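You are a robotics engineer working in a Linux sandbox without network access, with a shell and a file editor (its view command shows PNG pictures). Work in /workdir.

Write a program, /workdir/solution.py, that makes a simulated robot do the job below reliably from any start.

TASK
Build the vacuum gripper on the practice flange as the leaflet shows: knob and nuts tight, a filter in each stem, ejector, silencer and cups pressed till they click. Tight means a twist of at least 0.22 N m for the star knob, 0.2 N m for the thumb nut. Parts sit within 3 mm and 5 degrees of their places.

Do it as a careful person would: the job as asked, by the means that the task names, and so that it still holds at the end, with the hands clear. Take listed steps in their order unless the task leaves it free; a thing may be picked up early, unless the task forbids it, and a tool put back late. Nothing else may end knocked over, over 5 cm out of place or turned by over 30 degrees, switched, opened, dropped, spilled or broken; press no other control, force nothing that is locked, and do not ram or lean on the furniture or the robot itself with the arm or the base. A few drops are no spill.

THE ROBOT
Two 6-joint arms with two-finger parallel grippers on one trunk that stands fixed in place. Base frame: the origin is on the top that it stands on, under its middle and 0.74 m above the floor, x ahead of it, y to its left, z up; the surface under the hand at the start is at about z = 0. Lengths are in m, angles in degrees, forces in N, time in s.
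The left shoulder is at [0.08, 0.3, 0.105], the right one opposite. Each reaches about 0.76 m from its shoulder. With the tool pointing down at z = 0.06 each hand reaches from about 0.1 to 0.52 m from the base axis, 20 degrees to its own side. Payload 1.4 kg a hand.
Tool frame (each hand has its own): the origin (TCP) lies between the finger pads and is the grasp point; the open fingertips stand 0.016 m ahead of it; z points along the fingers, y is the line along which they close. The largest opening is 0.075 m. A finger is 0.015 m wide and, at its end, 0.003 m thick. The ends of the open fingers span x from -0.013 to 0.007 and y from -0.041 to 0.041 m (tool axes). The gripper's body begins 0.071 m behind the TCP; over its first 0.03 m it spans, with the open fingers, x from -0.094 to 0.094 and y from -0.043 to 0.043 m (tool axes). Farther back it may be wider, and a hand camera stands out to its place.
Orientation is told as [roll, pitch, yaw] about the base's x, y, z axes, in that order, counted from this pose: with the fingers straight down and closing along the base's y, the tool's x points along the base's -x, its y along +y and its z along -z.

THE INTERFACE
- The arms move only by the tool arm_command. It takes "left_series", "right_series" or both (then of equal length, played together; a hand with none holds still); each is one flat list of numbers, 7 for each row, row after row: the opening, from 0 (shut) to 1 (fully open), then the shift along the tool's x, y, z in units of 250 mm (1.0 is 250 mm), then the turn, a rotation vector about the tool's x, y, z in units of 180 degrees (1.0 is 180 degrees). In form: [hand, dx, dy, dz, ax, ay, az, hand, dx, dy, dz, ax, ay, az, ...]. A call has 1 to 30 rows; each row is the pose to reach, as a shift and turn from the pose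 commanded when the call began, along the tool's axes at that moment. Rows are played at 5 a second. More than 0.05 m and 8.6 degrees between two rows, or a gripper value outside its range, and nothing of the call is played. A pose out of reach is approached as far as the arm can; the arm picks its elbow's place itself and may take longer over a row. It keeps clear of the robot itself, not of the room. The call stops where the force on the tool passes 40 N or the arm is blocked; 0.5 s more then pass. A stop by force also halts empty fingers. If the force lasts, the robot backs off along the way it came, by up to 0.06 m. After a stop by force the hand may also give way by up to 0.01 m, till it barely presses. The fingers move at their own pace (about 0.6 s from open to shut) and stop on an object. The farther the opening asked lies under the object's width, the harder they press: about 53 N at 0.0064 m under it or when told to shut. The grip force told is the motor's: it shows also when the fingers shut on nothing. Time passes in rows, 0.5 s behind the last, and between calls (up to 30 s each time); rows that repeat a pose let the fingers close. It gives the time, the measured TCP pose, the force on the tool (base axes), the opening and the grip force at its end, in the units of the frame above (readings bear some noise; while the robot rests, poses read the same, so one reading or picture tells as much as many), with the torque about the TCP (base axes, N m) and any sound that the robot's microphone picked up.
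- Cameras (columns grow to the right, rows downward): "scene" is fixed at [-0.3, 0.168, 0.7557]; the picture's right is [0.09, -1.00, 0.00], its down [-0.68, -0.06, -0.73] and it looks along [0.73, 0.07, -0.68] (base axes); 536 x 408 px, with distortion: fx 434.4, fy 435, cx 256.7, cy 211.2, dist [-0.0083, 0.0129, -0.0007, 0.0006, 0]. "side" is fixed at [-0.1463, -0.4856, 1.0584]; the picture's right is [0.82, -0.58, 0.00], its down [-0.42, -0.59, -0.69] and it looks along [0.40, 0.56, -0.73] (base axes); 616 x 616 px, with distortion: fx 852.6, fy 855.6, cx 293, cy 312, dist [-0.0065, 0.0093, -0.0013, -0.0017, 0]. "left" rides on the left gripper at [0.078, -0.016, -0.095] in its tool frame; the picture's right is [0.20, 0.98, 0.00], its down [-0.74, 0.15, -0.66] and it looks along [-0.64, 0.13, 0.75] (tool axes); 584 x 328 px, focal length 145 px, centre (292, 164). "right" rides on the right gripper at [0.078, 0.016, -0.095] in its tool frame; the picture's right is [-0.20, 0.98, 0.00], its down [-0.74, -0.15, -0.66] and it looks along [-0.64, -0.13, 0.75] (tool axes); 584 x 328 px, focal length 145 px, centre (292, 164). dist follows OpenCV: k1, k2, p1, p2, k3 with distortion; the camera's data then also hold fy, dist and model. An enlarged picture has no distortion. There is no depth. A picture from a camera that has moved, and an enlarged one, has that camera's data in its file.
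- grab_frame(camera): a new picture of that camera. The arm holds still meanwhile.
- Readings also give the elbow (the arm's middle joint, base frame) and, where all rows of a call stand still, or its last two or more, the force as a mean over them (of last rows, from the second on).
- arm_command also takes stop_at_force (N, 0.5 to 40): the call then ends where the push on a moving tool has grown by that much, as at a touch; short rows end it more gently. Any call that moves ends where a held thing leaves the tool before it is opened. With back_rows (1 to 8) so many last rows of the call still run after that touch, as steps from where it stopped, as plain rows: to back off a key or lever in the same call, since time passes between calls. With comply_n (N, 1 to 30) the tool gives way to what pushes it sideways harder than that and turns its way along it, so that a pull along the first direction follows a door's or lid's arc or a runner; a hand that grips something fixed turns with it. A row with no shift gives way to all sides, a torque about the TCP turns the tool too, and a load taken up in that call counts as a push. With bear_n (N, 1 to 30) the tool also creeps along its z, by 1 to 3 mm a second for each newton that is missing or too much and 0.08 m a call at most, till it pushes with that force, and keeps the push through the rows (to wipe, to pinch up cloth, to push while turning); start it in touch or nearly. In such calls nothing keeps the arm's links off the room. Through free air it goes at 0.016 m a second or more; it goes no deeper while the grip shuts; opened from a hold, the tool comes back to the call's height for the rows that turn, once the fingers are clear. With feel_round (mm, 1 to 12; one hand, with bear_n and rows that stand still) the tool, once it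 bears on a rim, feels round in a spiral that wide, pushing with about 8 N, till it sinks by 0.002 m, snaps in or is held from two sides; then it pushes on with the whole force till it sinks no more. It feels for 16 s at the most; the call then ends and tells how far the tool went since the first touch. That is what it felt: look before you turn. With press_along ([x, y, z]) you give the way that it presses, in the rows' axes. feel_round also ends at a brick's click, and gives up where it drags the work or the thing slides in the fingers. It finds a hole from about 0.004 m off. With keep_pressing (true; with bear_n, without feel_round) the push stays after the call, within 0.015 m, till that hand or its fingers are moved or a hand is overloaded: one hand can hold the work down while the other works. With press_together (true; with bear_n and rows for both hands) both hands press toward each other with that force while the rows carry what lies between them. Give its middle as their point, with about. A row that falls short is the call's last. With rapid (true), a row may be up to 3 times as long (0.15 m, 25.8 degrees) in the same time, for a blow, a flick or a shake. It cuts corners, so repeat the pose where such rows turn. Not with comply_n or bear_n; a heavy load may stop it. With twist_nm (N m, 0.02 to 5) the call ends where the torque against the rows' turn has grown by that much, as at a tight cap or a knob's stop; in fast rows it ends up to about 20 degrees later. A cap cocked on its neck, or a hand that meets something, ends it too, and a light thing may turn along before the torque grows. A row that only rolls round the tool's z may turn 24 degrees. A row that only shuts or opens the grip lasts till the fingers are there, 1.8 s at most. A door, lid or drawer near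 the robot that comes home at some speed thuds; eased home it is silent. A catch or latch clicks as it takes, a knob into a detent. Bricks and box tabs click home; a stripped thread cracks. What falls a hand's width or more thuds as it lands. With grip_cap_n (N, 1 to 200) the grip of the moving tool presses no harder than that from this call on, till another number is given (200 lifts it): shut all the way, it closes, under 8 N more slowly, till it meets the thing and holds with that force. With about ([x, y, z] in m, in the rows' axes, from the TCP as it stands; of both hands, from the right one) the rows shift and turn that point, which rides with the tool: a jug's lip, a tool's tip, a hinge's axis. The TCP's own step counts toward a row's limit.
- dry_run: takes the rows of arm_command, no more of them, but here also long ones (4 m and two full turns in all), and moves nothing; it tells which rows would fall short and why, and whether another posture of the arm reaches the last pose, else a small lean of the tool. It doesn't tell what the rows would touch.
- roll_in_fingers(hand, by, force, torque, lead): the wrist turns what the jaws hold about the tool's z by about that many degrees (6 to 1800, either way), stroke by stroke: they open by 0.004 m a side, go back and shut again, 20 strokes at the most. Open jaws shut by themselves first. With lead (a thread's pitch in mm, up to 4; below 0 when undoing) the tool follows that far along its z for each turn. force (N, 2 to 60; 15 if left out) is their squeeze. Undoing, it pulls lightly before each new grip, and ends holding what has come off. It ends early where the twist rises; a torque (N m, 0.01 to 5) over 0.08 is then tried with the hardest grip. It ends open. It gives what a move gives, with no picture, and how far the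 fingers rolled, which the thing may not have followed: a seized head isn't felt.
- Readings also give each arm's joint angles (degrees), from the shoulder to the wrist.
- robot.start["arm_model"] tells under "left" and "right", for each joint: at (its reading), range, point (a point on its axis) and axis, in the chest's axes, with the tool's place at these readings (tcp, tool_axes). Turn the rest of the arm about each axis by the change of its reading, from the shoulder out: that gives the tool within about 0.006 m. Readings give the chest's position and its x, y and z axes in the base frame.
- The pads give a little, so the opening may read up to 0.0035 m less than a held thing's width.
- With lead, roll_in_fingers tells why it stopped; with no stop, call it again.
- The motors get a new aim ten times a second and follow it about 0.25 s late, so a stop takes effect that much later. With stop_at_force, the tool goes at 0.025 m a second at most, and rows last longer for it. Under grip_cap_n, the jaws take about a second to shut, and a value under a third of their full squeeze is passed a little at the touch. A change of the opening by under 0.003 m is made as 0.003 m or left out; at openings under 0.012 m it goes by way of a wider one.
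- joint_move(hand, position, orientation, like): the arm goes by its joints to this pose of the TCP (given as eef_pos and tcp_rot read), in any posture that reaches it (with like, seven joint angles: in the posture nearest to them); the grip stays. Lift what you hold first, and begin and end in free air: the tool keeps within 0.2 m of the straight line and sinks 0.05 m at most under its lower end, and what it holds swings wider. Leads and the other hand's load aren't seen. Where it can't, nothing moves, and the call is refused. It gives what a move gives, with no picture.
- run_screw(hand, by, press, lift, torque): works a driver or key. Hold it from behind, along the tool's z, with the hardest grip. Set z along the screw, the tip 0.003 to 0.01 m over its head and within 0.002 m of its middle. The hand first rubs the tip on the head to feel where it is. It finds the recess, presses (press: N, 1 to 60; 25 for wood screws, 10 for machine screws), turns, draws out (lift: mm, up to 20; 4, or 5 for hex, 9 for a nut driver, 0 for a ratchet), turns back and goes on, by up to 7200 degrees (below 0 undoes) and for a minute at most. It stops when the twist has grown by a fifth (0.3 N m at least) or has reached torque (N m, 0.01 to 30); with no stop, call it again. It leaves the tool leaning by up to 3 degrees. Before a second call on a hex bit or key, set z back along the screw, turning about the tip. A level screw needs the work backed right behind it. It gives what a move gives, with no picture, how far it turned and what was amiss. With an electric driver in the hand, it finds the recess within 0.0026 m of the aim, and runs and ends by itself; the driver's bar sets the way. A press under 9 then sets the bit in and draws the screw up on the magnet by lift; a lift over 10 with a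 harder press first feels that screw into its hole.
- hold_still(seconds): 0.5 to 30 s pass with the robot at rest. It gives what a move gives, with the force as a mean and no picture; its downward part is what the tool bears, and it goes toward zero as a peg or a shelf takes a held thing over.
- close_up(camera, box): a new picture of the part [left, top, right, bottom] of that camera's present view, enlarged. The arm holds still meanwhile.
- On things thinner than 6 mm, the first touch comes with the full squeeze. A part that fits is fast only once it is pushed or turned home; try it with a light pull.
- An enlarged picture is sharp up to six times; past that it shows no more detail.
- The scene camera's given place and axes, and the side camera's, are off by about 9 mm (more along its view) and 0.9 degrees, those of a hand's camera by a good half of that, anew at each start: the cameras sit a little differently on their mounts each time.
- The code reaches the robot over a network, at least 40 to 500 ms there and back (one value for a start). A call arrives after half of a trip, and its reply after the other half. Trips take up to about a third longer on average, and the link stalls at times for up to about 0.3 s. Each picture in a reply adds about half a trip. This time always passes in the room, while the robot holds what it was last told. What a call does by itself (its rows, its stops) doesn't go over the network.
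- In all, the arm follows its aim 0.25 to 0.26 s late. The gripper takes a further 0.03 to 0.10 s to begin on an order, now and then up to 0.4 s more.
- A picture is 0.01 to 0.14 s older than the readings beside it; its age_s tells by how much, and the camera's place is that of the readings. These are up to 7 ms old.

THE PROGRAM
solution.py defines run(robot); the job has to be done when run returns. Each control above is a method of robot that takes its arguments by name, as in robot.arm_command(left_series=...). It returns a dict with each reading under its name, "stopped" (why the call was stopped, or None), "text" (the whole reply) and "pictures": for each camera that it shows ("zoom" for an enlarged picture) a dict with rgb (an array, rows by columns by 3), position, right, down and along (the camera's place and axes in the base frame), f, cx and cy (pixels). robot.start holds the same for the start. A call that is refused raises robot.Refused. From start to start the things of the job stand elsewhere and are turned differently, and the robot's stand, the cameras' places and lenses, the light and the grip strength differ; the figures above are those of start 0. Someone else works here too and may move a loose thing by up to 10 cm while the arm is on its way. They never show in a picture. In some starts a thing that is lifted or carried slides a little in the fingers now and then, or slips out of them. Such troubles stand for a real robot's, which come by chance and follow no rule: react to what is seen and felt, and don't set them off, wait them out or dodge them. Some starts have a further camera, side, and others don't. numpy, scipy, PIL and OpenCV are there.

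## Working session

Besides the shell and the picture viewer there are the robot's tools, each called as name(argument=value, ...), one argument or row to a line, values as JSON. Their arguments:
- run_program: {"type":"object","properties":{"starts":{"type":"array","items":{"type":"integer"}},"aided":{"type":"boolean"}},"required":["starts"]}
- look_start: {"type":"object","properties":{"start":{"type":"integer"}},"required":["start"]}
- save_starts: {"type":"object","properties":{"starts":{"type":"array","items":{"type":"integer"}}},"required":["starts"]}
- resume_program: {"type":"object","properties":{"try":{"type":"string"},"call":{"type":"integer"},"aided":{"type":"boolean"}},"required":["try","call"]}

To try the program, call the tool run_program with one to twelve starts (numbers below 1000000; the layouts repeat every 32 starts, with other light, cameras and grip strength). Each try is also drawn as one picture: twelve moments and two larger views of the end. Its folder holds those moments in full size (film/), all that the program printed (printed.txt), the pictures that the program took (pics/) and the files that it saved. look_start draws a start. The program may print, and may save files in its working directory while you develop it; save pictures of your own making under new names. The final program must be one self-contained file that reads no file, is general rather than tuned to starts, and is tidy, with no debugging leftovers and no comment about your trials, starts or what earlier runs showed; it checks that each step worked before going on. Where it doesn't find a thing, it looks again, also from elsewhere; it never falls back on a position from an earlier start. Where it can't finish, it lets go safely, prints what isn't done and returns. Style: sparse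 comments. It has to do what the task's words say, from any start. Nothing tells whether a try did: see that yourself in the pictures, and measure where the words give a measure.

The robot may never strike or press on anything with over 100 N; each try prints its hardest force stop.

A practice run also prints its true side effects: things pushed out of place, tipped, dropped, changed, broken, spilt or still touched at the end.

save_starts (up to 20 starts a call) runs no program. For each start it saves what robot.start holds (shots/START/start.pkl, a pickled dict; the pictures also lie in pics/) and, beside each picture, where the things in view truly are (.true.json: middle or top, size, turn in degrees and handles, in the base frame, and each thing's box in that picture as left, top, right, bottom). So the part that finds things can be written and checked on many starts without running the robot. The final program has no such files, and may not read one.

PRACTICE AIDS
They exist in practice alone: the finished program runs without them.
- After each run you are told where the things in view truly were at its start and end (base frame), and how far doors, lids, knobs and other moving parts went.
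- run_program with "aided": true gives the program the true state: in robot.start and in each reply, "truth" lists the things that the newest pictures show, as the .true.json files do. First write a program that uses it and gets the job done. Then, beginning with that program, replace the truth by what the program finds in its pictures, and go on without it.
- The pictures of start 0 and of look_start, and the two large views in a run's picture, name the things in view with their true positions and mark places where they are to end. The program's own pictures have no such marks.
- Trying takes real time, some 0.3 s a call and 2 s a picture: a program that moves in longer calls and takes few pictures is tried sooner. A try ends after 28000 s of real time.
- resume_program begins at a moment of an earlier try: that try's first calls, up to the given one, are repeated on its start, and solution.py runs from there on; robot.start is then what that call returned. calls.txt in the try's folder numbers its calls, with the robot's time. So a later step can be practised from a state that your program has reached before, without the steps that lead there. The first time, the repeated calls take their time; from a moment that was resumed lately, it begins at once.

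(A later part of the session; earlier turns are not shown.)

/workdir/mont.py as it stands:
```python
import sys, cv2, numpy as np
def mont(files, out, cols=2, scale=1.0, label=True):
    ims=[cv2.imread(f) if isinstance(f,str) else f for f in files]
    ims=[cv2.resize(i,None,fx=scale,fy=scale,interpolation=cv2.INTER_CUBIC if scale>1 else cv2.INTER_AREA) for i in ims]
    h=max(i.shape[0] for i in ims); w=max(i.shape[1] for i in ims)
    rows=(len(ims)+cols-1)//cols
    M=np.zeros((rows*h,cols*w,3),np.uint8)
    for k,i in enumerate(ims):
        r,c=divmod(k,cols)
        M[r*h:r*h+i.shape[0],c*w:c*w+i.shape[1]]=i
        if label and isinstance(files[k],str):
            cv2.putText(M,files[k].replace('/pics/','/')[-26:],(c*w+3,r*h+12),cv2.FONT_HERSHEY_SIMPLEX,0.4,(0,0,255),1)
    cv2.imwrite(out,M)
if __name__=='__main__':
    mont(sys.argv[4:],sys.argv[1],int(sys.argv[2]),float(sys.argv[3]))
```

```bash
cd /workdir; cat src/skills.py
```

```text
# ---------------------------------------------------------------- handling one part

STATIONS = [(0, -0.03), (0.2, 0.03), (-0.25, -0.05), (0.16, -0.15), (-0.27, 0.12), (0.36, -0.08), (0, -0.2), (0.4, 0.08),
            (-0.42, 0), (0.36, -0.25), (-0.25, -0.2), (0, 0.12)]
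PECKS = np.array([(0, 0)] * 3 + [(1.1, 0), (-1.1, 0), (0, 1.1), (0, -1.1), (1.5, 1.5), (-1.5, -1.5), (1.5, -1.5), (-1.5, 1.5)]) * MM
SEEN, UNSEEN = 0.45, 0.3
LEANING = spread(1.2, 0.7, 11)


def in_hand(along, swing):
    """Spread of a held part: it may sit off along the pads (mm) and swing between them (degrees)."""
    return np.diag([along * MM, 0.3 * MM, along * MM, *np.radians([0.5, swing, 0.5])])


class Worker:
    """One arm that finds, takes and fits parts."""

    def __init__(self, cell, arm):
        self.cell, self.arm = cell, arm
        self.fitted, self.home, self.leaflet_fit, self.begun = cell.all('flange'), None, 0.33, False
        self.pockets = [(kind, pose(np.array(at) * MM)) for kind, at in POCKETS]

    def bodies(self, *but):
        return [t.body() for t in self.cell.things if t not in but and t is not self.arm.held]

    def loose(self, kind=None):
        return [t for t in self.cell.things if kind in (None, t.kind) and t not in self.fitted and t is not self.arm.held]

    def go(self, T, width=None):
        if width is not None:
            self.arm.grip = width / OPENING
        self.arm.play(Room(self.arm, self.bodies()).route(self.arm.joints(T)))

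    def look(self, part, margin=0.025, camera=None, play=None, things=None):
        """The part's support in a close-up, or None if too little of it shows."""
        suspect = part
        if play is None and part.parent in self.loose('tray'):
            suspect, play = part.parent, spread(4, 0, 0, 2)
        elif play is None:
            play = in_hand(3, 5) if part is self.arm.held else spread(5, 0.3, 0.2, 4 * (part.kind in OBLONG or toppled(part.T)))
        at, radius = apply(part.T, part.shape.top * UP / 2), part.shape.radius if camera else min(part.shape.radius, 0.05)
        return self.cell.look(camera or self.arm.camera, at, radius + margin, suspect=suspect, play=play, things=things).get(part)

    def look_again(self, part, camera=None):
        """Looks for a part alone, which may have shifted or come to lean in its pocket."""
        return self.look(part, 0.04, camera, LEANING if part.parent else None, [part])

    def overlook(self, p, height=0.14):
        """Takes the hand's camera to where it sees a point."""
        arm, room = self.arm, Room(self.arm, self.bodies())
        ahead = rz(arm.bearing(p))[:, 0]
        for back, tilt in itertools.product((0.02, 0.06, -0.04, 0.1, 0.15, 0.2, 0.25, 0.3), np.radians([5, 20, 35, -10])):
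            T = pose(p * [1, 1, 0] - back * ahead + height * UP, tool_axes(arm.bearing(p), tilt))
            if room.strain(T, OPENING, limit=0.2) < 0.2:
                return self.go(T, OPENING)
        raise Trouble('a place cannot be overlooked')

    def lacking(self):
        return [kind for kind, count in COUNTS.items() if len(self.cell.all(kind)) < count]

    def forget(self, thing):
        if thing.kind == 'tray':
            self.pockets = [(t.kind, t.local) for t in self.cell.things if t.parent is thing]
        self.cell.forget(thing)

    def scan(self, camera, around):
        """Looks over a camera's whole view, drops what has gone and takes in what is new."""
        cell = self.cell
        view = cell.snap(camera)
        seen = cell.match(view)
        if self.leaflet_fit < 0.6:
            fit, T = find_leaflet(cell, view)
            note('leaflet', camera.name, '%.2f' % fit, show(T))
            if fit > self.leaflet_fit:
                self.leaflet_fit, cell.leaflets = fit, [T]
        for thing in self.loose():
            if thing in cell.things and seen.get(thing, 1) < SEEN and view.free(view.project(thing.p)):
                support = self.look_again(thing, camera)
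                if support is not None and support < UNSEEN and not thing.parent:
                    note('gone', thing.kind, show(thing.T))
                    self.forget(thing)
        leads = []
        for kind in self.lacking():
            view.T = camera.T
            if kind in RESTS and self.begun:
                leads += self.leads(view, kind, around) if cell.all('tray') else []
            elif kind in STOCK:
                for T in candidates(cell, view, kind, COUNTS[kind] + 2):
                    thing = kind in self.lacking() and confirm(cell, camera, kind, T)
                    if thing: note('found', kind, camera.name, show(thing.T))
                    for rider, local in self.pockets if thing and kind == 'tray' else ():
                        cell.add(rider, local.copy(), thing, spread(0.4, 0.2, 0.2))
        for lead in leads:
            self.follow(lead)

    def leads(self, view, kind, around):
        """Bodies that a camera takes for parts of a kind that have gone astray. Pale ones show only from near."""
        if RESTS[kind].colour == 'pale':
            view = self.cell.snap(view.camera, around, 0.11)
            self.cell.match(view)
        fits = (identify(self.cell, view.camera, kind, p) for p in stray_patches(self.cell, view, kind))
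        return [fit.bodies[0] for fit in itertools.islice(filter(None, fits), COUNTS[kind] - len(self.cell.all(kind)))]

    def follow(self, lead):
        """Looks down on a lead from near, and takes the part in as it shows from there."""
        if lead.kind in self.lacking():
            with contextlib.suppress(Trouble):
                self.overlook(lead.middle(), lead.middle()[2] + 0.08)
            self.cell.look(self.arm.camera)
            fit = identify(self.cell, self.arm.camera, lead.kind, lead.middle(), 5 if RESTS[lead.kind].colour == 'pale' else -10)
            if fit and all(np.linalg.norm(t.body().middle() - fit.bodies[0].middle()) > 0.01 for t in self.cell.all(lead.kind)):
                admit(self.cell, fit)
                note('found stray', lead.kind, show(self.cell.things[-1].T))

    def search(self, near=None):
        """Looks for what is lacking, from one place after another."""
        places = [apply(self.fitted[0].T, [x, y, 0]) for x, y in STATIONS]
        if near is not None:
            places = sorted(places + [near * [1, 1, 0]], key=lambda p: math.hypot(*(p - near)[:2]))
        for p in places:
            if not self.lacking():
                return
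            try:
                self.overlook(p)
            except Trouble as trouble:
                note('no view', trouble)
                continue
            for camera in [self.arm.camera] + self.cell.fixed:
                if self.lacking() or len(self.cell.leaflets) > 1:
                    self.scan(camera, p)

    def lose(self, part):
        place, tray = part.p, part.parent if part.parent in self.loose('tray') else None
        self.forget(tray if tray and (self.look(tray, camera=self.arm.camera) or 0) < SEEN else part)
        self.search(place)
        raise Trouble(f'the {part.kind} was not where it had been')

    def take(self, part, hold):
        """Comes down on a part and shuts the fingers on it."""
        arm, sizes, before = self.arm, PARTS[part.kind], part.T @ hold
        self.go(raised(before, HOVER), sizes.opening)
        if (self.look(part, 0.055) or 0) < SEEN and part not in self.fitted and (self.look_again(part) or 0) < UNSEEN:
            self.lose(part)
        if (np.linalg.norm(gap(before, part.T @ hold).reshape(2, 3), axis=1) > (0.012, 0.15)).any():
            raise Trouble(f'the {part.kind} has shifted')
        arm.line(raised(part.T @ hold, 0.027))
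        arm.settle(raised(part.T @ hold, 0.025), 0.003, 1)
        self.look(part)
        arm.line(part.T @ hold)
        arm.settle(part.T @ hold, 0.0015)
        note('take', part.kind, gap(arm.T, part.T @ hold)[:3] * 1e3, arm.force)
        arm.set_width(0, grip_cap_n=15 if part.kind == 'cup' else 200)
        if not 0.75 * sizes.width < arm.width < sizes.width + 0.008:
            raise Trouble(f'the fingers missed the {part.kind}')
        self.home = Seat(part.kind, part.local, part.parent, sizes.entry if part.parent else 0.0)
        self.home.grip = Grip(0, hold)
        local = inv(arm.T) @ part.T
        square = rot(np.cross(local[:3, :3] @ hold[:3, 1], [0, 1, 0]))
        self.cell.belief.attach(part, arm.tool, pose(local[:3, 3] * [1, 0, 1], square @ local[:3, :3]), in_hand(1.2, 1.5))
        arm.held = part
        note('took', part.kind, arm.width, show(part.local))

    def lift(self, part):
        arm = self.arm
        arm.line(pose(0.015 * (UP if toppled(part.T) else part.T[:3, 2])) @ arm.T, 0.005)
        arm.rise(HOVER - 0.015)
        if self.home.parent in self.loose('tray'):
            self.cell.belief.loosen(self.home.parent, spread(0.3, 0, 0, 0.1))
        self.look(part)
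        note('lifted', show(part.local), arm.force)

    def insert(self, part, seat):
        """Lowers the held part into its seat, lined up by eye; where it meets a rim, it tries again a little aside."""
        arm, entry = self.arm, seat.entry
        rest = PARTS[part.kind].rest if seat.final else 0.0

        def over(height, aside=(0, 0)):
            T = seat.T @ pose(R=rz(seat.grip.turn)) @ inv(part.local)
            return pose(rz(math.atan2(T[1, 1], T[0, 1]) - math.pi / 2) @ [*aside, height]) @ T

        def depth():
            note('  at', show(inv(seat.T) @ part.T), arm.force)
            return part.p[2] - seat.p[2]

        self.go(over(entry + APPROACH))
        self.look(part, 0.06)
        for attempt, aside in enumerate(PECKS):
            if entry:
                arm.line(over(entry + 0.007, aside))
                arm.settle(over(entry + 0.005, aside), 0.001, 1)
                for camera in self.cell.fixed if attempt == 1 or part.kind in OBLONG else ():
                    self.look(part, camera=camera)
                for _ in range(2):
                    self.look(part)
                    if arm.off(over(entry + 0.005, aside)) < 0.0007:
                        break
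                    arm.settle(over(entry + 0.005, aside), 0.0007)
                depth()
                arm.line(over(entry - 0.010, aside), 0.0025)
                if depth() > entry - 0.004:
                    continue
            arm.line(over(rest - 0.005, aside), 0.003)
            if depth() < rest + 0.0025 or not entry:
                return arm.line(raised(arm.T, -0.002))
        arm.line(over(entry + 0.02))
        raise Trouble(f'the {part.kind} does not go in')

    def leave(self, seat):
        """From here on the held part counts as standing in the seat."""
        part, self.arm.held = self.arm.held, None
        oblong = part.kind in OBLONG
        if seat.parent:
            local = seat.local @ pose(R=rz(seat.grip.turn))
            height = np.clip(part.p[2] - seat.p[2], 0, PARTS[part.kind].rest if seat.final else 0)
            self.cell.belief.attach(part, seat.parent, raised(local, height), spread(0.4, 2, 1, 1.2 * oblong))
        else:
            R = seat.T[:3, :3] if toppled(seat.T) else rz(yaw_of(part.T))
            self.cell.belief.attach(part, None, pose([*part.p[:2], seat.p[2]], R), spread(3, 0.3, 0.2, 2 * oblong))

    def let_go(self, kind):
        self.arm.set_width(PARTS[kind].opening)
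        self.arm.rise(0.035)

    def screw(self, seat):
        """Runs the gripped part down its thread, stroke by stroke, and tightens it."""
        arm, part, grip = self.arm, seat.part, seat.grip
        (pitch, tight), opening = THREADS[part.kind], PARTS[part.kind].opening
        hold = inv(part.local)
        self.leave(seat)

        def at(angle, push=0.0):
            return arm.joints(raised(seat.T @ pose(R=rz(grip.turn - angle)) @ hold, part.local[2, 3] - seat.local[2, 3] - push))

        def arc(a, b, push=0.0):
            return [at(angle, push) for angle in (*np.linspace(a, b, 2 + int(abs(b - a) / 0.13))[1:], b)]

        def turned():
            y = (seat.T @ pose(R=rz(grip.turn)) @ hold)[:3, 1]
            return (math.atan2(y[1], y[0]) - math.atan2(arm.T[1, 1], arm.T[0, 1]) + 1) % (2 * math.pi) - 1

        snug = False
        for stroke in range(round(9 * 2 * math.pi / grip.stroke) + 4):
            angle, twists = 0.0, []
            if not snug:
                snug = arm.play(arc(0, grip.stroke, 0.001), twist_nm=0.25) or arm.twist(seat.p) > 0.25
                angle = turned()
            while snug and angle < grip.stroke - (0.07 if twists else min(1.0, grip.stroke / 2)):
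                angle += 0.07
                arm.play([at(angle)] * 2)
                twists.append(arm.twist(seat.p))
                if np.mean(([0] + twists)[-2:]) > tight or len(twists) >= 10 and np.mean(twists[-6:]) > 0.73 * tight:
                    note('tight', np.array(twists))
                    return arm.play([at(turned())])
                snug = len(twists) < 6 or np.mean(twists[-4:]) > 0.12
            note('stroke', stroke, '%.0f' % math.degrees(angle), snug, '%.2f' % arm.twist(seat.p), np.array(twists), arm.force, arm.width, show(part.local))
            part.local[2, 3] = max(seat.local[2, 3], part.local[2, 3] - pitch * angle / (2 * math.pi))
            self.cell.belief.loosen(part, spread(0, 0.3))
            if twists:
                arm.play([at(turned())])
            arm.set_width(opening)
            hold = grip.hold
            arm.play(arc(angle, 0)[1::2] + [at(0)] * 2, rapid=True)
            if stroke % 5 < 2:
                self.look(part, play=spread(0.3, 3, 1))
                arm.play([at(0)] * 2)
            arm.set_width(0)
            if arm.width < 0.75 * PARTS[part.kind].width:
                raise Trouble(f'the fingers missed the {part.kind}')
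        raise Trouble(f'the {part.kind} does not get tight')

    def press(self, seat):
        """Presses the gripped part home; if it slides in the fingers instead, their tips press on its top."""
        arm, part, cell = self.arm, seat.part, self.cell
        self.leave(seat)
        cell.heard.clear()
        arm.set_width(0, grip_cap_n=200)
        arm.press(seat.p)
        if not cell.clicked():
            self.let_go(part.kind)
            self.look(part, play=spread(0.5, 3, 2))
            hold = seat.grip.hold
            tips = pose(part.p + (part.shape.top - PARTS[part.kind].floor) * UP, rz(yaw_of(part.T))) @ hold
            arm.set_width(0.026 if part.kind == 'cup' else 0.004)
            arm.settle(raised(tips, 0.006), 0.001)
            arm.line(raised(tips, -0.006 if part.kind == 'cup' else -0.002), 0.002)
            arm.press(seat.p)
            arm.rise(0.012)
        if not cell.clicked():
            raise Trouble(f'the {part.kind} does not click')

    def drag(self, keeper, way):
        """Hooks a keeper that lies too far to be gripped and draws it nearer."""
        arm = self.arm

        def hook(height):
            return hook_pose(arm, hook_point(arm, keeper) + height * UP, *way.angles)

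        for _ in range(3):
            self.go(nudged(hook(0.05), np.r_[-0.03 * rz(arm.bearing(keeper.p))[:, 0], 0, 0, 0]), 0.03)
            if (self.look(keeper, 0.07) or 0) < UNSEEN and (self.look(keeper, 0.03) or 0) < UNSEEN:
                self.lose(keeper)
            before, way = way.angles, plan_drag(arm, keeper, self.bodies(keeper), way.play / 2, way.angles[2])
            if not way:
                raise Trouble('the keeper cannot be hooked')
            if np.abs(np.subtract(before, way.angles)).max() < 0.2:
                break
        arm.set_width(0)
        arm.line(hook(0.022))
        arm.settle(hook(0.02), 0.001, 1)
        self.look(keeper, 0.04)
        arm.settle(hook(0.015), 0.001)
        arm.line(hook(0), 0.004)
        dip, shift = 0.0, (hook_point(arm, keeper) - way.tips[0]) * [1, 1, 0]
        for tip in way.tips[1:]:
            arm.line(nudged(eased(arm, way.tips[0], tip, *way.angles), np.r_[shift - dip * UP, 0, 0, 0]), 0.007)
            dip = np.clip(dip + 0.6 * (apply(arm.T, HOOK)[2] - tip[2]), 0, 0.006)
            note('  drawn', tip * 1e3, apply(arm.T, HOOK) * 1e3, arm.force)
        arm.line(nudged(arm.T, np.r_[-0.012 * arm.T[:3, 2] + 0.004 * UP, 0, 0, 0]), 0.004)
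        arm.rise(0.04)
        self.cell.forget(keeper)
        self.search(way.end[:3, 3])
```

```bash
cd /workdir; cat src/job.py
```

```text
# ---------------------------------------------------------------- the job

STEMS = [(i * STEM_AT[0], j * STEM_AT[1]) for i, j in CORNERS]
STUDS = [(-STUD_AT, 0), (STUD_AT, 0)]

# The leaflet's steps: the part, its places on the frame and its height over the frame's underside (mm).
STEPS = [('frame', [(0, 0)], 0), ('knob', [(0, 0)], FRAME_THICK), ('stem', STEMS, FRAME_THICK), ('keeper', STUDS, FRAME_THICK + COLLAR),
         ('nut', STUDS, FRAME_THICK + COLLAR + KEEPER_THICK), ('silencer', [(-PORT_AT, 0)], FRAME_THICK),
         ('ejector', [(PORT_AT, 0)], FRAME_THICK), ('filter', STEMS, FRAME_THICK + 28), ('cup', STEMS, FRAME_THICK + 32)]
ORDER = [kind for kind, *_ in STEPS]
FETCH = ('keeper', 'cup', 'knob', 'nut', 'stem', 'filter', 'keeper')


def find_flange(cell):
    cameras = [arm.camera for arm in cell.arms] + cell.fixed
    views = [cell.view(camera, cell.robot.start['pictures'][camera.name]) for camera in cameras]
    for inward in (0, 35, -25, None):
        for view in views:
            for T in candidates(cell, view, 'flange', 3):
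                if confirm(cell, view.camera, 'flange', T):
                    return cell.things[-1]
        if inward is not None:
            for arm in cell.arms:
                arm.play([np.radians([-SIDE[arm.hand] * inward, -10, 95, 85, 0, 0])] * 2)
            views = (cell.snap(camera) for camera in cameras)
    raise Trouble('the flange is nowhere to be seen')


def park(arm):
    """Folds an arm up, and turns it outward if there is room."""
    folded = np.r_[arm.aim[0], TUCKED[1], 0]
    arm.play([np.r_[arm.aim[0], TUCKED[1, 0], arm.aim[2:]], folded])
    room = Room(arm, [t.body() for t in arm.cell.things])
    way = np.linspace(folded, np.r_[SIDE[arm.hand] * math.pi / 2, folded[1:]], 12)
    if all(room.crowding(q, arm.tool.model(q), OPENING, (0.08, 0.08)) < 0.1 for q in way):
        arm.play(way[-1:])
    arm.parked = True


class Builder(Worker):
    def __init__(self, cell, flange):
        self.main, self.helper = sorted(cell.arms, key=lambda arm: arm.away(flange.p))
        super().__init__(cell, self.main)
        self.seats = []
        for kind, places, z in STEPS:
            seats = [Seat(kind, pose(np.array([x, y, FLANGE_TOP + z]) * MM), flange, PARTS[kind].entry, True) for x, y in places]
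            self.seats += sorted(seats, key=lambda seat: -self.arm.away(seat.p))

    def use(self, arm):
        """Parks the other arm, and lets this one's camera find its own fingers and the bench."""
        other = self.helper if arm is self.main else self.main
        if other.parked:
            return
        if other is self.arm:
            self.withdraw()
        park(other)
        if abs(arm.aim[0]) > 1.5:
            arm.play([np.r_[0, arm.aim[1:]]])
        self.arm, arm.parked = arm, False
        with contextlib.suppress(Trouble):
            self.overlook(apply(self.fitted[0].T, [0, -0.12, 0]))
        for width in (0.05, OPENING):
            arm.set_width(width)
            self.cell.look(arm.camera, apply(arm.T, [-0.01, 0, 0]), 0.055, things=arm.fingers)
        if self.begun:
            self.cell.look(arm.camera)

    def prepare(self):
        self.use(self.main)
        self.search()
        self.begun = True

    def ahead(self, part, seat):
        """The bodies that will stand around when a part is due for a seat."""
        step = ORDER.index(seat.kind)
        return ([t.body() for t in self.cell.things if t is not part and (t in self.fitted or t.kind not in ORDER[:step + 1])]
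                + [Body(s.kind, s.T) for s in self.seats if s is not seat and not s.part and ORDER.index(s.kind) <= step])

    def move(self, part, seat):
        self.take(part, seat.grip.hold)
        self.lift(part)
        self.insert(part, seat)

    def set_aside(self, part, seat, reserved=()):
        """Stands a part where it can be taken to its seat from. False if there is no such place."""
        now, then = self.bodies(part), self.ahead(part, seat)
        limits = [limit for limit in (0.6, 0.85) if taking_cost(self.arm, part.kind, part.T, now, limit) < math.inf]
        spots = limits and free_spots(self.main, part, now + [Body(s.kind, s.T) for s in self.seats] + list(reserved))[:30]
        for limit, T in itertools.product(limits, spots):
            spot = Seat(part.kind, T)
            if plan(self.main, T, seat, then, then, 0.6).cost < math.inf:
                spot.grip = plan(self.arm, part.T, spot, now, now, limit)
                if spot.grip.cost < math.inf:
                    note('set aside', part.kind, show(part.T), '->', show(T), '%.2f' % spot.grip.cost)
                    self.move(part, spot)
                    self.leave(spot)
                    self.let_go(part.kind)
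                    self.look(part)
                    return True
        return False

    def open_seat(self, kind):
        return next(s for s in self.seats if s.kind == kind and not s.part)

    def out_of_reach(self, part):
        """Whether a part could not be taken from where it stands once it is due."""
        seat = self.open_seat(part.kind)
        then = self.ahead(part, seat)
        return plan(self.arm, part.T, seat, then, then, 0.65).cost == math.inf

    def make_room(self):
        """Fetches the parts that lie too far, or that the growing gripper would put out of the hand's reach."""
        for kind in FETCH:
            seat = self.open_seat(kind)
            for _ in range(8):
                parts = sorted(self.loose(kind), key=lambda t: self.arm.away(t.p))
                if not any(self.out_of_reach(t) and self.bring_near(t, seat) for t in parts):
                    break

    def handiest(self, parts, seat, limit):
        """The part that is best taken to a seat, or None; sets the seat's grip."""
        grips = [plan(self.arm, t.T, seat, self.bodies(t), self.bodies(t), limit) for t in parts]
        seat.grip, part = min(zip(grips, parts), key=lambda pair: pair[0].cost)
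        if seat.grip.cost < math.inf: note('chose', self.arm.hand, part.kind, show(part.T), 'cost %.2f tilt %.0f' % (seat.grip.cost, 180 - math.degrees(lean_of(seat.grip.hold))), 'stroke %.0f' % math.degrees(seat.grip.stroke))
        return part if seat.grip.cost < math.inf else None

    def choose(self, seat):
        """A part for the seat, brought within reach if need be; the other arm helps where the main one cannot get at any."""
        for _ in range(8):
            self.use(self.main)
            if not self.loose(seat.kind):
                self.search()
            parts = sorted(self.loose(seat.kind), key=lambda t: self.arm.away(t.p))
            if not parts:
                raise Trouble(f'no {seat.kind} is to be seen')
            part = self.handiest(parts, seat, 0.7)
            if not part and any(self.bring_near(t, seat) for t in parts):
                continue
            part, parts = part or self.handiest(parts, seat, 0.95), [t for t in parts if self.helper.away(t.p) < 0.62]
            if parts and not part:
                self.use(self.helper)
                self.overlook(parts[0].p)
                self.cell.look(self.arm.camera)
                part = self.handiest(parts, seat, 0.7)
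            if part:
                return part
            if not any(self.bring_near(t, seat) for t in parts):
                break
        raise Trouble(f'no {seat.kind} can be brought to its place')

    def bring_near(self, part, seat):
        if toppled(part.T):
            return self.turn_up(part, seat)
        return self.set_aside(part, seat) or part.kind == 'keeper' and self.draw_near(part)

    def despite(self, part, planner):
        """The smallest groups of neighbours without which the planner finds a way for a part, each with that way."""
        near = sorted((t for t in self.loose() if t.kind in PARTS and t is not part), key=lambda t: np.linalg.norm(t.p - part.p))[:3]
        enough = []
        for group in (group for size in range(3) for group in itertools.combinations(near, size)):
            way = not any(set(smaller) <= set(group) for smaller in enough) and planner(self.bodies(part, *group))
            if way:
                enough.append(group)
                yield group, way

    def clear(self, group, reserved):
        return any(not toppled(t.T) and self.set_aside(t, self.open_seat(t.kind), reserved) for t in group)

    def turn_up(self, part, seat):
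        """Takes a toppled part one step toward standing, or clears a neighbour away. False if neither can be done."""
        then = self.ahead(part, seat)
        spots = free_spots(self.main, part, self.bodies(part) + [Body(s.kind, s.T) for s in self.seats])
        spots = [T[:3, 3] for T in itertools.islice((T for T in spots if plan(self.main, T, seat, then, then, 0.6).cost < math.inf), 0, 60, 2)]
        for group, spot in self.despite(part, lambda bodies: plan_turn(self.arm, part.body(), bodies, spots)):
            if not group:
                note('turn', part.kind, show(part.T), '->', show(spot.T), 'lean %.0f -> %.0f' % tuple(np.degrees([lean_of(part.T), lean_of(spot.T)])), 'tool', show(part.T @ spot.grip.hold), show(spot.T @ spot.grip.hold), '%.2f' % spot.grip.cost)
                self.move(part, spot)
                self.leave(spot)
                self.forget(part)
                self.let_go(part.kind)
                self.search(spot.p)
                return True
            if self.clear(group, [part.body(), Body(part.kind, spot.T)]):
                return True
        return False

    def draw_near(self, keeper):
        """Drags a keeper, or clears a neighbour out of its way. False if neither can be done."""
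        for play in (18, 0):
            for group, way in self.despite(keeper, lambda bodies: plan_drag(self.arm, keeper, bodies, play)):
                if not group:
                    note('drag', show(keeper.T), '->', show(way.end), np.degrees(way.angles), play)
                    self.drag(keeper, way)
                    return True
                if self.clear(group, [Body('keeper', pose(tip, way.end[:3, :3] @ rz(turn))) for tip in way.tips for turn in (0, 1.5)]):
                    return True
        return False

    def inspect(self, seat):
        """Checks that the part stands in its seat; the seats above it then go by it."""
        part, play = seat.part, spread(1, 4, 3, 2 * (seat.kind in OBLONG))
        support = self.look(part, 0.03, play=play) or 0
        if support < SEEN:
            self.overlook(seat.p, seat.p[2] + 0.09)
            support = max(self.look(part, camera=camera, play=play) or 0 for camera in [self.arm.camera] + self.cell.fixed)
        miss = inv(seat.T) @ part.T
        note('inspect', part.kind, '%.2f' % support, show(miss))
        if support < UNSEEN or np.linalg.norm(miss[:3, 3]) > 0.0028 or lean_of(miss) > 0.07:
            if support < UNSEEN or part.kind not in THREADS:
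                self.fitted.remove(part)
                seat.part = None
            if support < UNSEEN:
                self.lose(part)
            raise Trouble(f'the {part.kind} does not sit right')
        local = pose([*part.local[:2, 3], seat.local[2, 3]], rz(yaw_of(part.local)))
        self.cell.belief.attach(part, seat.parent, local, spread(0.25, 0.15, 0.2, 0.8 * (seat.kind in OBLONG)))
        for above in self.seats[self.seats.index(seat) + 1:]:
            if part.kind == 'frame' or part.kind == 'stem' and np.linalg.norm((above.p - seat.p)[:2]) < 0.005:
                above.local, above.parent = inv(seat.T @ pose(R=rz(seat.grip.turn))) @ above.T, part

    def fill(self, seat):
        if not seat.part:
            if seat is self.seats[0]:
                self.make_room()
            part = self.choose(seat)
            self.move(part, seat)
            seat.part = part
            self.fitted.append(part)
            if seat.kind in SNAPS and not self.arm.can_press(self.arm.T, seat.p):
                self.leave(seat)
                self.let_go(seat.kind)
        if not self.arm.held:
            hold = pressing_hold(self.arm, seat.part, self.bodies()) if seat.kind in SNAPS else None
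            note('regrip', hold is not None and show(hold))
            if hold is not None:
                seat.grip = seat.grip._replace(hold=hold)
            self.take(seat.part, seat.grip.hold)
        if seat.kind in THREADS:
            self.screw(seat)
        elif seat.kind in SNAPS:
            self.press(seat)
        else:
            self.leave(seat)
        self.let_go(seat.kind)
        if seat.kind == 'knob':
            self.cell.belief.loosen(seat.parent, spread(0.2, 0, 0, 1.5))
        self.inspect(seat)
        seat.done = True

    def recover(self, seat):
        """Frees the hand after a mishap: a part that is still held goes back to where it came from."""
        arm = self.arm
        part, arm.held = arm.held, None
        arm.play([arm.aim] * 2)
        if part and arm.width < 0.6 * PARTS[part.kind].width:
            self.forget(part)
        elif part:
            arm.held = part
            try:
                if part is not seat.part:
                    arm.rise(0.03)
                    self.insert(part, self.home)
            finally:
                self.leave(seat if part is seat.part else self.home)
        arm.set_width(max(arm.width + 0.008, PARTS[seat.kind].opening))
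        arm.rise(0.04)
        if part and part not in self.cell.things:
            self.search(arm.tool.p)

    def build(self):
        for seat in self.seats:
            checkpoint(self, seat)
            for _ in range(8):
                if seat.done:
                    break
                try:
                    self.fill(seat)
                except Trouble as trouble:
                    print(f'{seat.kind}: {trouble}')
                    note('TROUBLE', trouble)
                    seat.failed.append(seat.grip.tilt)
                    with contextlib.suppress(Trouble):
                        self.recover(seat)
            if not seat.done:
                raise Trouble(f'the {seat.kind} could not be fitted')

    def withdraw(self):
        arm = self.arm
        arm.play(Room(arm, self.bodies()).route(np.r_[arm.aim[0], TUCKED[0], 0]), OPENING)


def run(robot):
    cell, builder = Cell(robot), None
    try:
        builder = Builder(cell, find_flange(cell))
        builder.prepare()
        builder.build()
        print('The gripper is built.')
    except Trouble as trouble:
        missing = [seat.kind for seat in builder.seats if not seat.done] if builder else ORDER
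        print(f'Giving up: {trouble}. Not fitted: {", ".join(missing)}.')
    if builder:
        with contextlib.suppress(Trouble):
            builder.withdraw()
```

```bash
cd /workdir; awk '/===== stem 4/,/does not go in/' runs/056_start113/notes.txt | cut -c1-200 | head -150; ls runs/056_start113
```

```text
[241 401] ===== stem 4 real 567 cpu 29
[241 401] chose left stem [428.7  51.3  13.9] [  -0.2    0.  -133.6] cost 0.27 tilt 16 stroke 0
[241 401] route [(0, 1), (1, 7)] cost 11 worst 0.05
[243 405]    look left fram100/23 tray100/66 stem80/178 stem65/175 filt94/37 filt90/33 x2 6 
[246 410]    look left tray96/30 stem85/182 stem75/81 x2 9 
[249 417] take stem [-1.34  0.09 -2.25] [ 0.7 -0.8  0.1]
[250 418] took stem 0.0205 [ 7.9 -0.  34.9] [164.1   2.7 -80.8]
[253 421]    loosened stem 0.68 -> 0.68
[253 421]    look left tray100/31 stem67/158 stem40/50 x2 3 
[253 421] lifted [ 8.1  0.  34.5] [164.    2.9 -80.8] [-1.1  0.2  0.1]
[253 421] route [(0, 7)] cost 5 worst 0.36
[255 423]    loosened stem 0.18 -> 0.16
[255 423]    look left flan96/221 fram87/500 tray100/68 stem70/164 stem17/158 stem61/181 stem72/69 filt100/37 filt100/38 keep84/226 knob73/107 x2 2 
[258 427]    loosened stem 0.10 -> 0.28
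[258 427]    look left flan97/35 fram81/90 tray100/29 stem9/157 x2 7 
[261 433]    loosened stem 0.09 -> 0.08
[261 433]    look left flan100/35 fram80/90 tray100/29 stem8/158 x2 3 
[263 439]   at [ 0.1 -0.1 17.3] [ 0.4  0.1 14.8] [-0.1  0.2  3. ]
[264 441]   at [-0.1  0.2 15.6] [ 1.5  0.3 14.8] [-1.7  0.8 12. ]
[266 442]    loosened stem 0.03 -> 0.03
[266 442]    look side flan91/74 fram91/440 tray61/18 stem84/188 stem2/152 cup100/36 knob78/113 x2 4 
[267 442]    loosened stem 0.07 -> 0.06
[267 442]    look scene flan86/164 fram91/349 tray82/28 stem7/142 filt100/33 x2 5 
[268 442]    loosened stem 0.09 -> 0.09
[268 442]    look left flan97/37 fram82/90 tray100/28 stem8/158 x2 3 
[271 449]    loosened stem 0.08 -> 0.39
[271 449]    look left flan97/37 fram79/91 tray100/28 stem8/158 x2 1 
[273 455]   at [ 0.4  0.2 17. ] [ 0.5  0.1 14.8] [-0.6  0.4  6.8]
[274 457]   at [-0.6  0.  15.6] [ 1.4  0.3 15. ] [-2.7  0.7 15.9]
[277 461]    loosened stem 0.11 -> 0.30
[277 461]    look left flan97/37 fram77/89 tray100/28 stem10/158 x2 3 
[280 467]    loosened stem 0.09 -> 0.14
[280 467]    look left flan97/36 fram78/90 tray100/28 stem8/158 x2 2 
[282 473]   at [-0.2 -0.1 17.1] [-0.   0.  14.8] [-3.   0.4 10.2]
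[283 475]   at [ 0.5  0.8 15.5] [ 1.3  0.3 14.7] [-3.2  1.7 18.2]
[285 476]    loosened stem 0.10 -> 0.10
[285 476]    look left flan97/36 fram76/89 tray100/28 stem10/158 x2 3 
[288 482]    loosened stem 0.09 -> 0.09
[288 482]    look left flan97/36 fram79/91 tray100/28 stem9/158 x2 3 
[290 488]   at [-0.1  0.3 16.6] [ 0.1  0.  14.8] [-3.1  1.7 13.1]
[291 490]   at [ 0.5  0.9 15. ] [ 1.   0.3 14.7] [-4.6  1.6 21.7]
[294 494]    loosened stem 0.12 -> 0.13
[294 494]    look left flan94/36 fram78/89 tray100/28 stem11/159 x2 4 
[297 500]    loosened stem 0.10 -> 0.13
[297 500]    look left flan94/36 fram79/91 tray100/28 stem10/158 x2 2 
[299 506]   at [-0.3 -0.  16.7] [ 0.1  0.  14.8] [-3.   1.6 14.4]
[300 508]   at [ 0.4  0.7 15. ] [ 1.7  0.4 14.8] [-3.5  1.1 22.2]
[303 512]    loosened stem 0.10 -> 0.06
[303 512]    look left flan97/36 fram76/88 tray100/28 stem9/157 x2 5 
[306 518]    loosened stem 0.10 -> 0.09
[306 518]    look left flan97/36 fram77/89 tray100/28 stem10/159 x2 2 
[308 524]   at [-1.   0.1 16.6] [ 0.2 -0.1 14.8] [-3.   1.7 16.3]
[309 526]   at [-0.3  0.5 14.4] [ 1.6  0.2 14.7] [-4.2  1.2 24.3]
[311 527]    loosened stem 0.12 -> 0.07
[311 527]    look left flan97/36 fram77/88 tray100/28 stem12/158 x2 10 
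[314 533]    loosened stem 0.08 -> 0.08
[314 533]    look left flan100/36 fram77/89 tray100/28 stem8/159 x2 3 
[316 539]   at [-0.1  0.5 16.5] [ 0.1  0.1 14.9] [-3.1  1.7 17. ]
[317 541]   at [ 0.6  0.4 12.9] [ 1.   0.2 14.8] [-4.6  2.6 25.7]
[319 542]    loosened stem 0.11 -> 0.29
[319 542]    look left flan97/36 fram77/88 tray100/28 stem10/159 x2 5 
[322 548]    loosened stem 0.09 -> 0.08
[322 548]    look left flan97/36 fram77/89 tray100/28 stem8/159 x2 2 
[324 554]   at [-1.4  0.3 16.2] [-0.4 -0.3 14.8] [-4.3  1.  19.2]
[325 556]   at [-0.1 -0.3 11.3] [ 0.5 -0.1 14.8] [-4.8  1.2 27.5]
[328 560]    loosened stem 0.11 -> 0.30
[328 560]    look left flan97/35 fram80/89 tray100/28 stem10/158 x2 10 
[331 566]    loosened stem 0.09 -> 0.47
[331 566]    look left flan97/35 fram78/91 tray100/28 stem9/158 x2 10 
[333 572]   at [-0.1  0.5 16.7] [ 0.5  0.3 14.8] [-4.1  2.8 22.4]
[334 574]   at [ 1.2 -0.8  9.6] [ 0.8  0.5 14.8] [-3.3  2.9 29.1]
[336 575]    loosened stem 0.09 -> 0.45
[336 575]    look left flan97/36 fram77/87 tray100/28 stem8/159 x2 9 
[339 581]    loosened stem 0.09 -> 0.11
[339 581]    look left flan97/37 fram76/89 tray100/28 stem9/158 x2 6 
[341 587]   at [-0.2  0.5 16. ] [-0.1  0.3 14.9] [-3.4  3.9 22. ]
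[342 589]   at [ 1.1 -0.7  9.4] [ 0.1  0.3 15. ] [-3.6  3.7 30.8]
[345 593]    loosened stem 0.09 -> 0.09
[345 593]    look left flan97/35 fram78/88 tray100/28 stem9/158 x2 9 
[348 599]    loosened stem 0.11 -> 0.09
[348 599]    look left flan97/35 fram77/90 tray100/28 stem10/157 x2 4 
[350 605]   at [-0.7  0.4 15.4] [ 0.4 -0.1 14.8] [-4.9  2.4 24.2]
[351 607]   at [ 0.3 -1.2  9.2] [ 1.  -0.  14.7] [-4.8  1.4 30.3]
[352 608] TROUBLE the stem does not go in
calls.txt
ck_105.pkl
ck_189.pkl
ck_21.pkl
ck_215.pkl
ck_241.pkl
film
film.png
fits
log.pkl
notes.txt
pics
printed.txt
solution.py
texts.txt
```

```bash
cd /workdir; ls runs/056_start113/fits | sed -n 1,200p | tr '\n' ' '; rm -f v/*.png; python3 mont.py v/a.png 3 0.9 runs/056_start113/fits/0246_0.jpg runs/056_start113/fits/0253_0.jpg runs/056_start113/fits/0255_0.jpg runs/056_start113/fits/0258_0.jpg runs/056_start113/fits/0266_0.jpg runs/056_start113/fits/0345_0.jpg
```

```text
0001_0.jpg 0005_0.jpg 0007_0.jpg 0009_0.jpg 0010_0.jpg 0011_0.jpg 0012_0.jpg 0013_0.jpg 0014_0.jpg 0015_0.jpg 0016_0.jpg 0017_0.jpg 0018_0.jpg 0019_0.jpg 0020_0.jpg 0021_0.jpg 0023_0.jpg 0027_0.jpg 0038_0.jpg 0039_0.jpg 0040_0.jpg 0041_0.jpg 0042_0.jpg 0044_0.jpg 0049_0.jpg 0051_0.jpg 0056_0.jpg 0058_0.jpg 0063_0.jpg 0065_0.jpg 0067_0.jpg 0072_0.jpg 0074_0.jpg 0079_0.jpg 0081_0.jpg 0083_0.jpg 0088_0.jpg 0090_0.jpg 0093_0.jpg 0094_0.jpg 0095_0.jpg 0098_0.jpg 0105_0.jpg 0107_0.jpg 0110_0.jpg 0117_0.jpg 0119_0.jpg 0121_0.jpg 0128_0.jpg 0134_0.jpg 0152_0.jpg 0158_0.jpg 0176_0.jpg 0189_0.jpg 0191_0.jpg 0194_0.jpg 0200_0.jpg 0202_0.jpg 0205_0.jpg 0208_0.jpg 0215_0.jpg 0217_0.jpg 0220_0.jpg 0225_0.jpg 0227_0.jpg 0230_0.jpg 0233_0.jpg 0241_0.jpg 0243_0.jpg 0246_0.jpg 0253_0.jpg 0255_0.jpg 0258_0.jpg 0261_0.jpg 0266_0.jpg 0267_0.jpg 0268_0.jpg 0271_0.jpg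 0277_0.jpg 0280_0.jpg 0285_0.jpg 0288_0.jpg 0294_0.jpg 0297_0.jpg 0303_0.jpg 0306_0.jpg 0311_0.jpg 0314_0.jpg 0319_0.jpg 0322_0.jpg 0328_0.jpg 0331_0.jpg 0336_0.jpg 0339_0.jpg 0345_0.jpg 0348_0.jpg 0357_0.jpg 0358_0.jpg 0359_0.jpg 0361_0.jpg 0362_0.jpg 0363_0.jpg 0364_0.jpg 0365_0.jpg 0366_0.jpg 0367_0.jpg 0368_0.jpg 0369_0.jpg 0370_0.jpg 0374_0.jpg 0375_0.jpg 0380_0.jpg 0381_0.jpg 0382_0.jpg 0384_0.jpg 0385_0.jpg 0386_0.jpg 0387_0.jpg 0389_0.jpg 0391_0.jpg 0392_0.jpg 0397_0.jpg 0398_0.jpg 0399_0.jpg 0401_0.jpg 0402_0.jpg 0403_0.jpg 0404_0.jpg 0406_0.jpg 0408_0.jpg 0409_0.jpg 0418_0.jpg 0420_0.jpg 0421_0.jpg 0423_0.jpg 0432_0.jpg 0434_0.jpg 0435_0.jpg 0441_0.jpg 0443_0.jpg 0444_0.jpg 0446_0.jpg 0455_0.jpg 0457_0.jpg 0458_0.jpg 0464_0.jpg 0466_0.jpg 0467_0.jpg 0469_0.jpg 0478_0.jpg 0480_0.jpg 0481_0.jpg 0487_0.jpg 0489_0.jpg 0490_0.jpg 0492_0.jpg 
```

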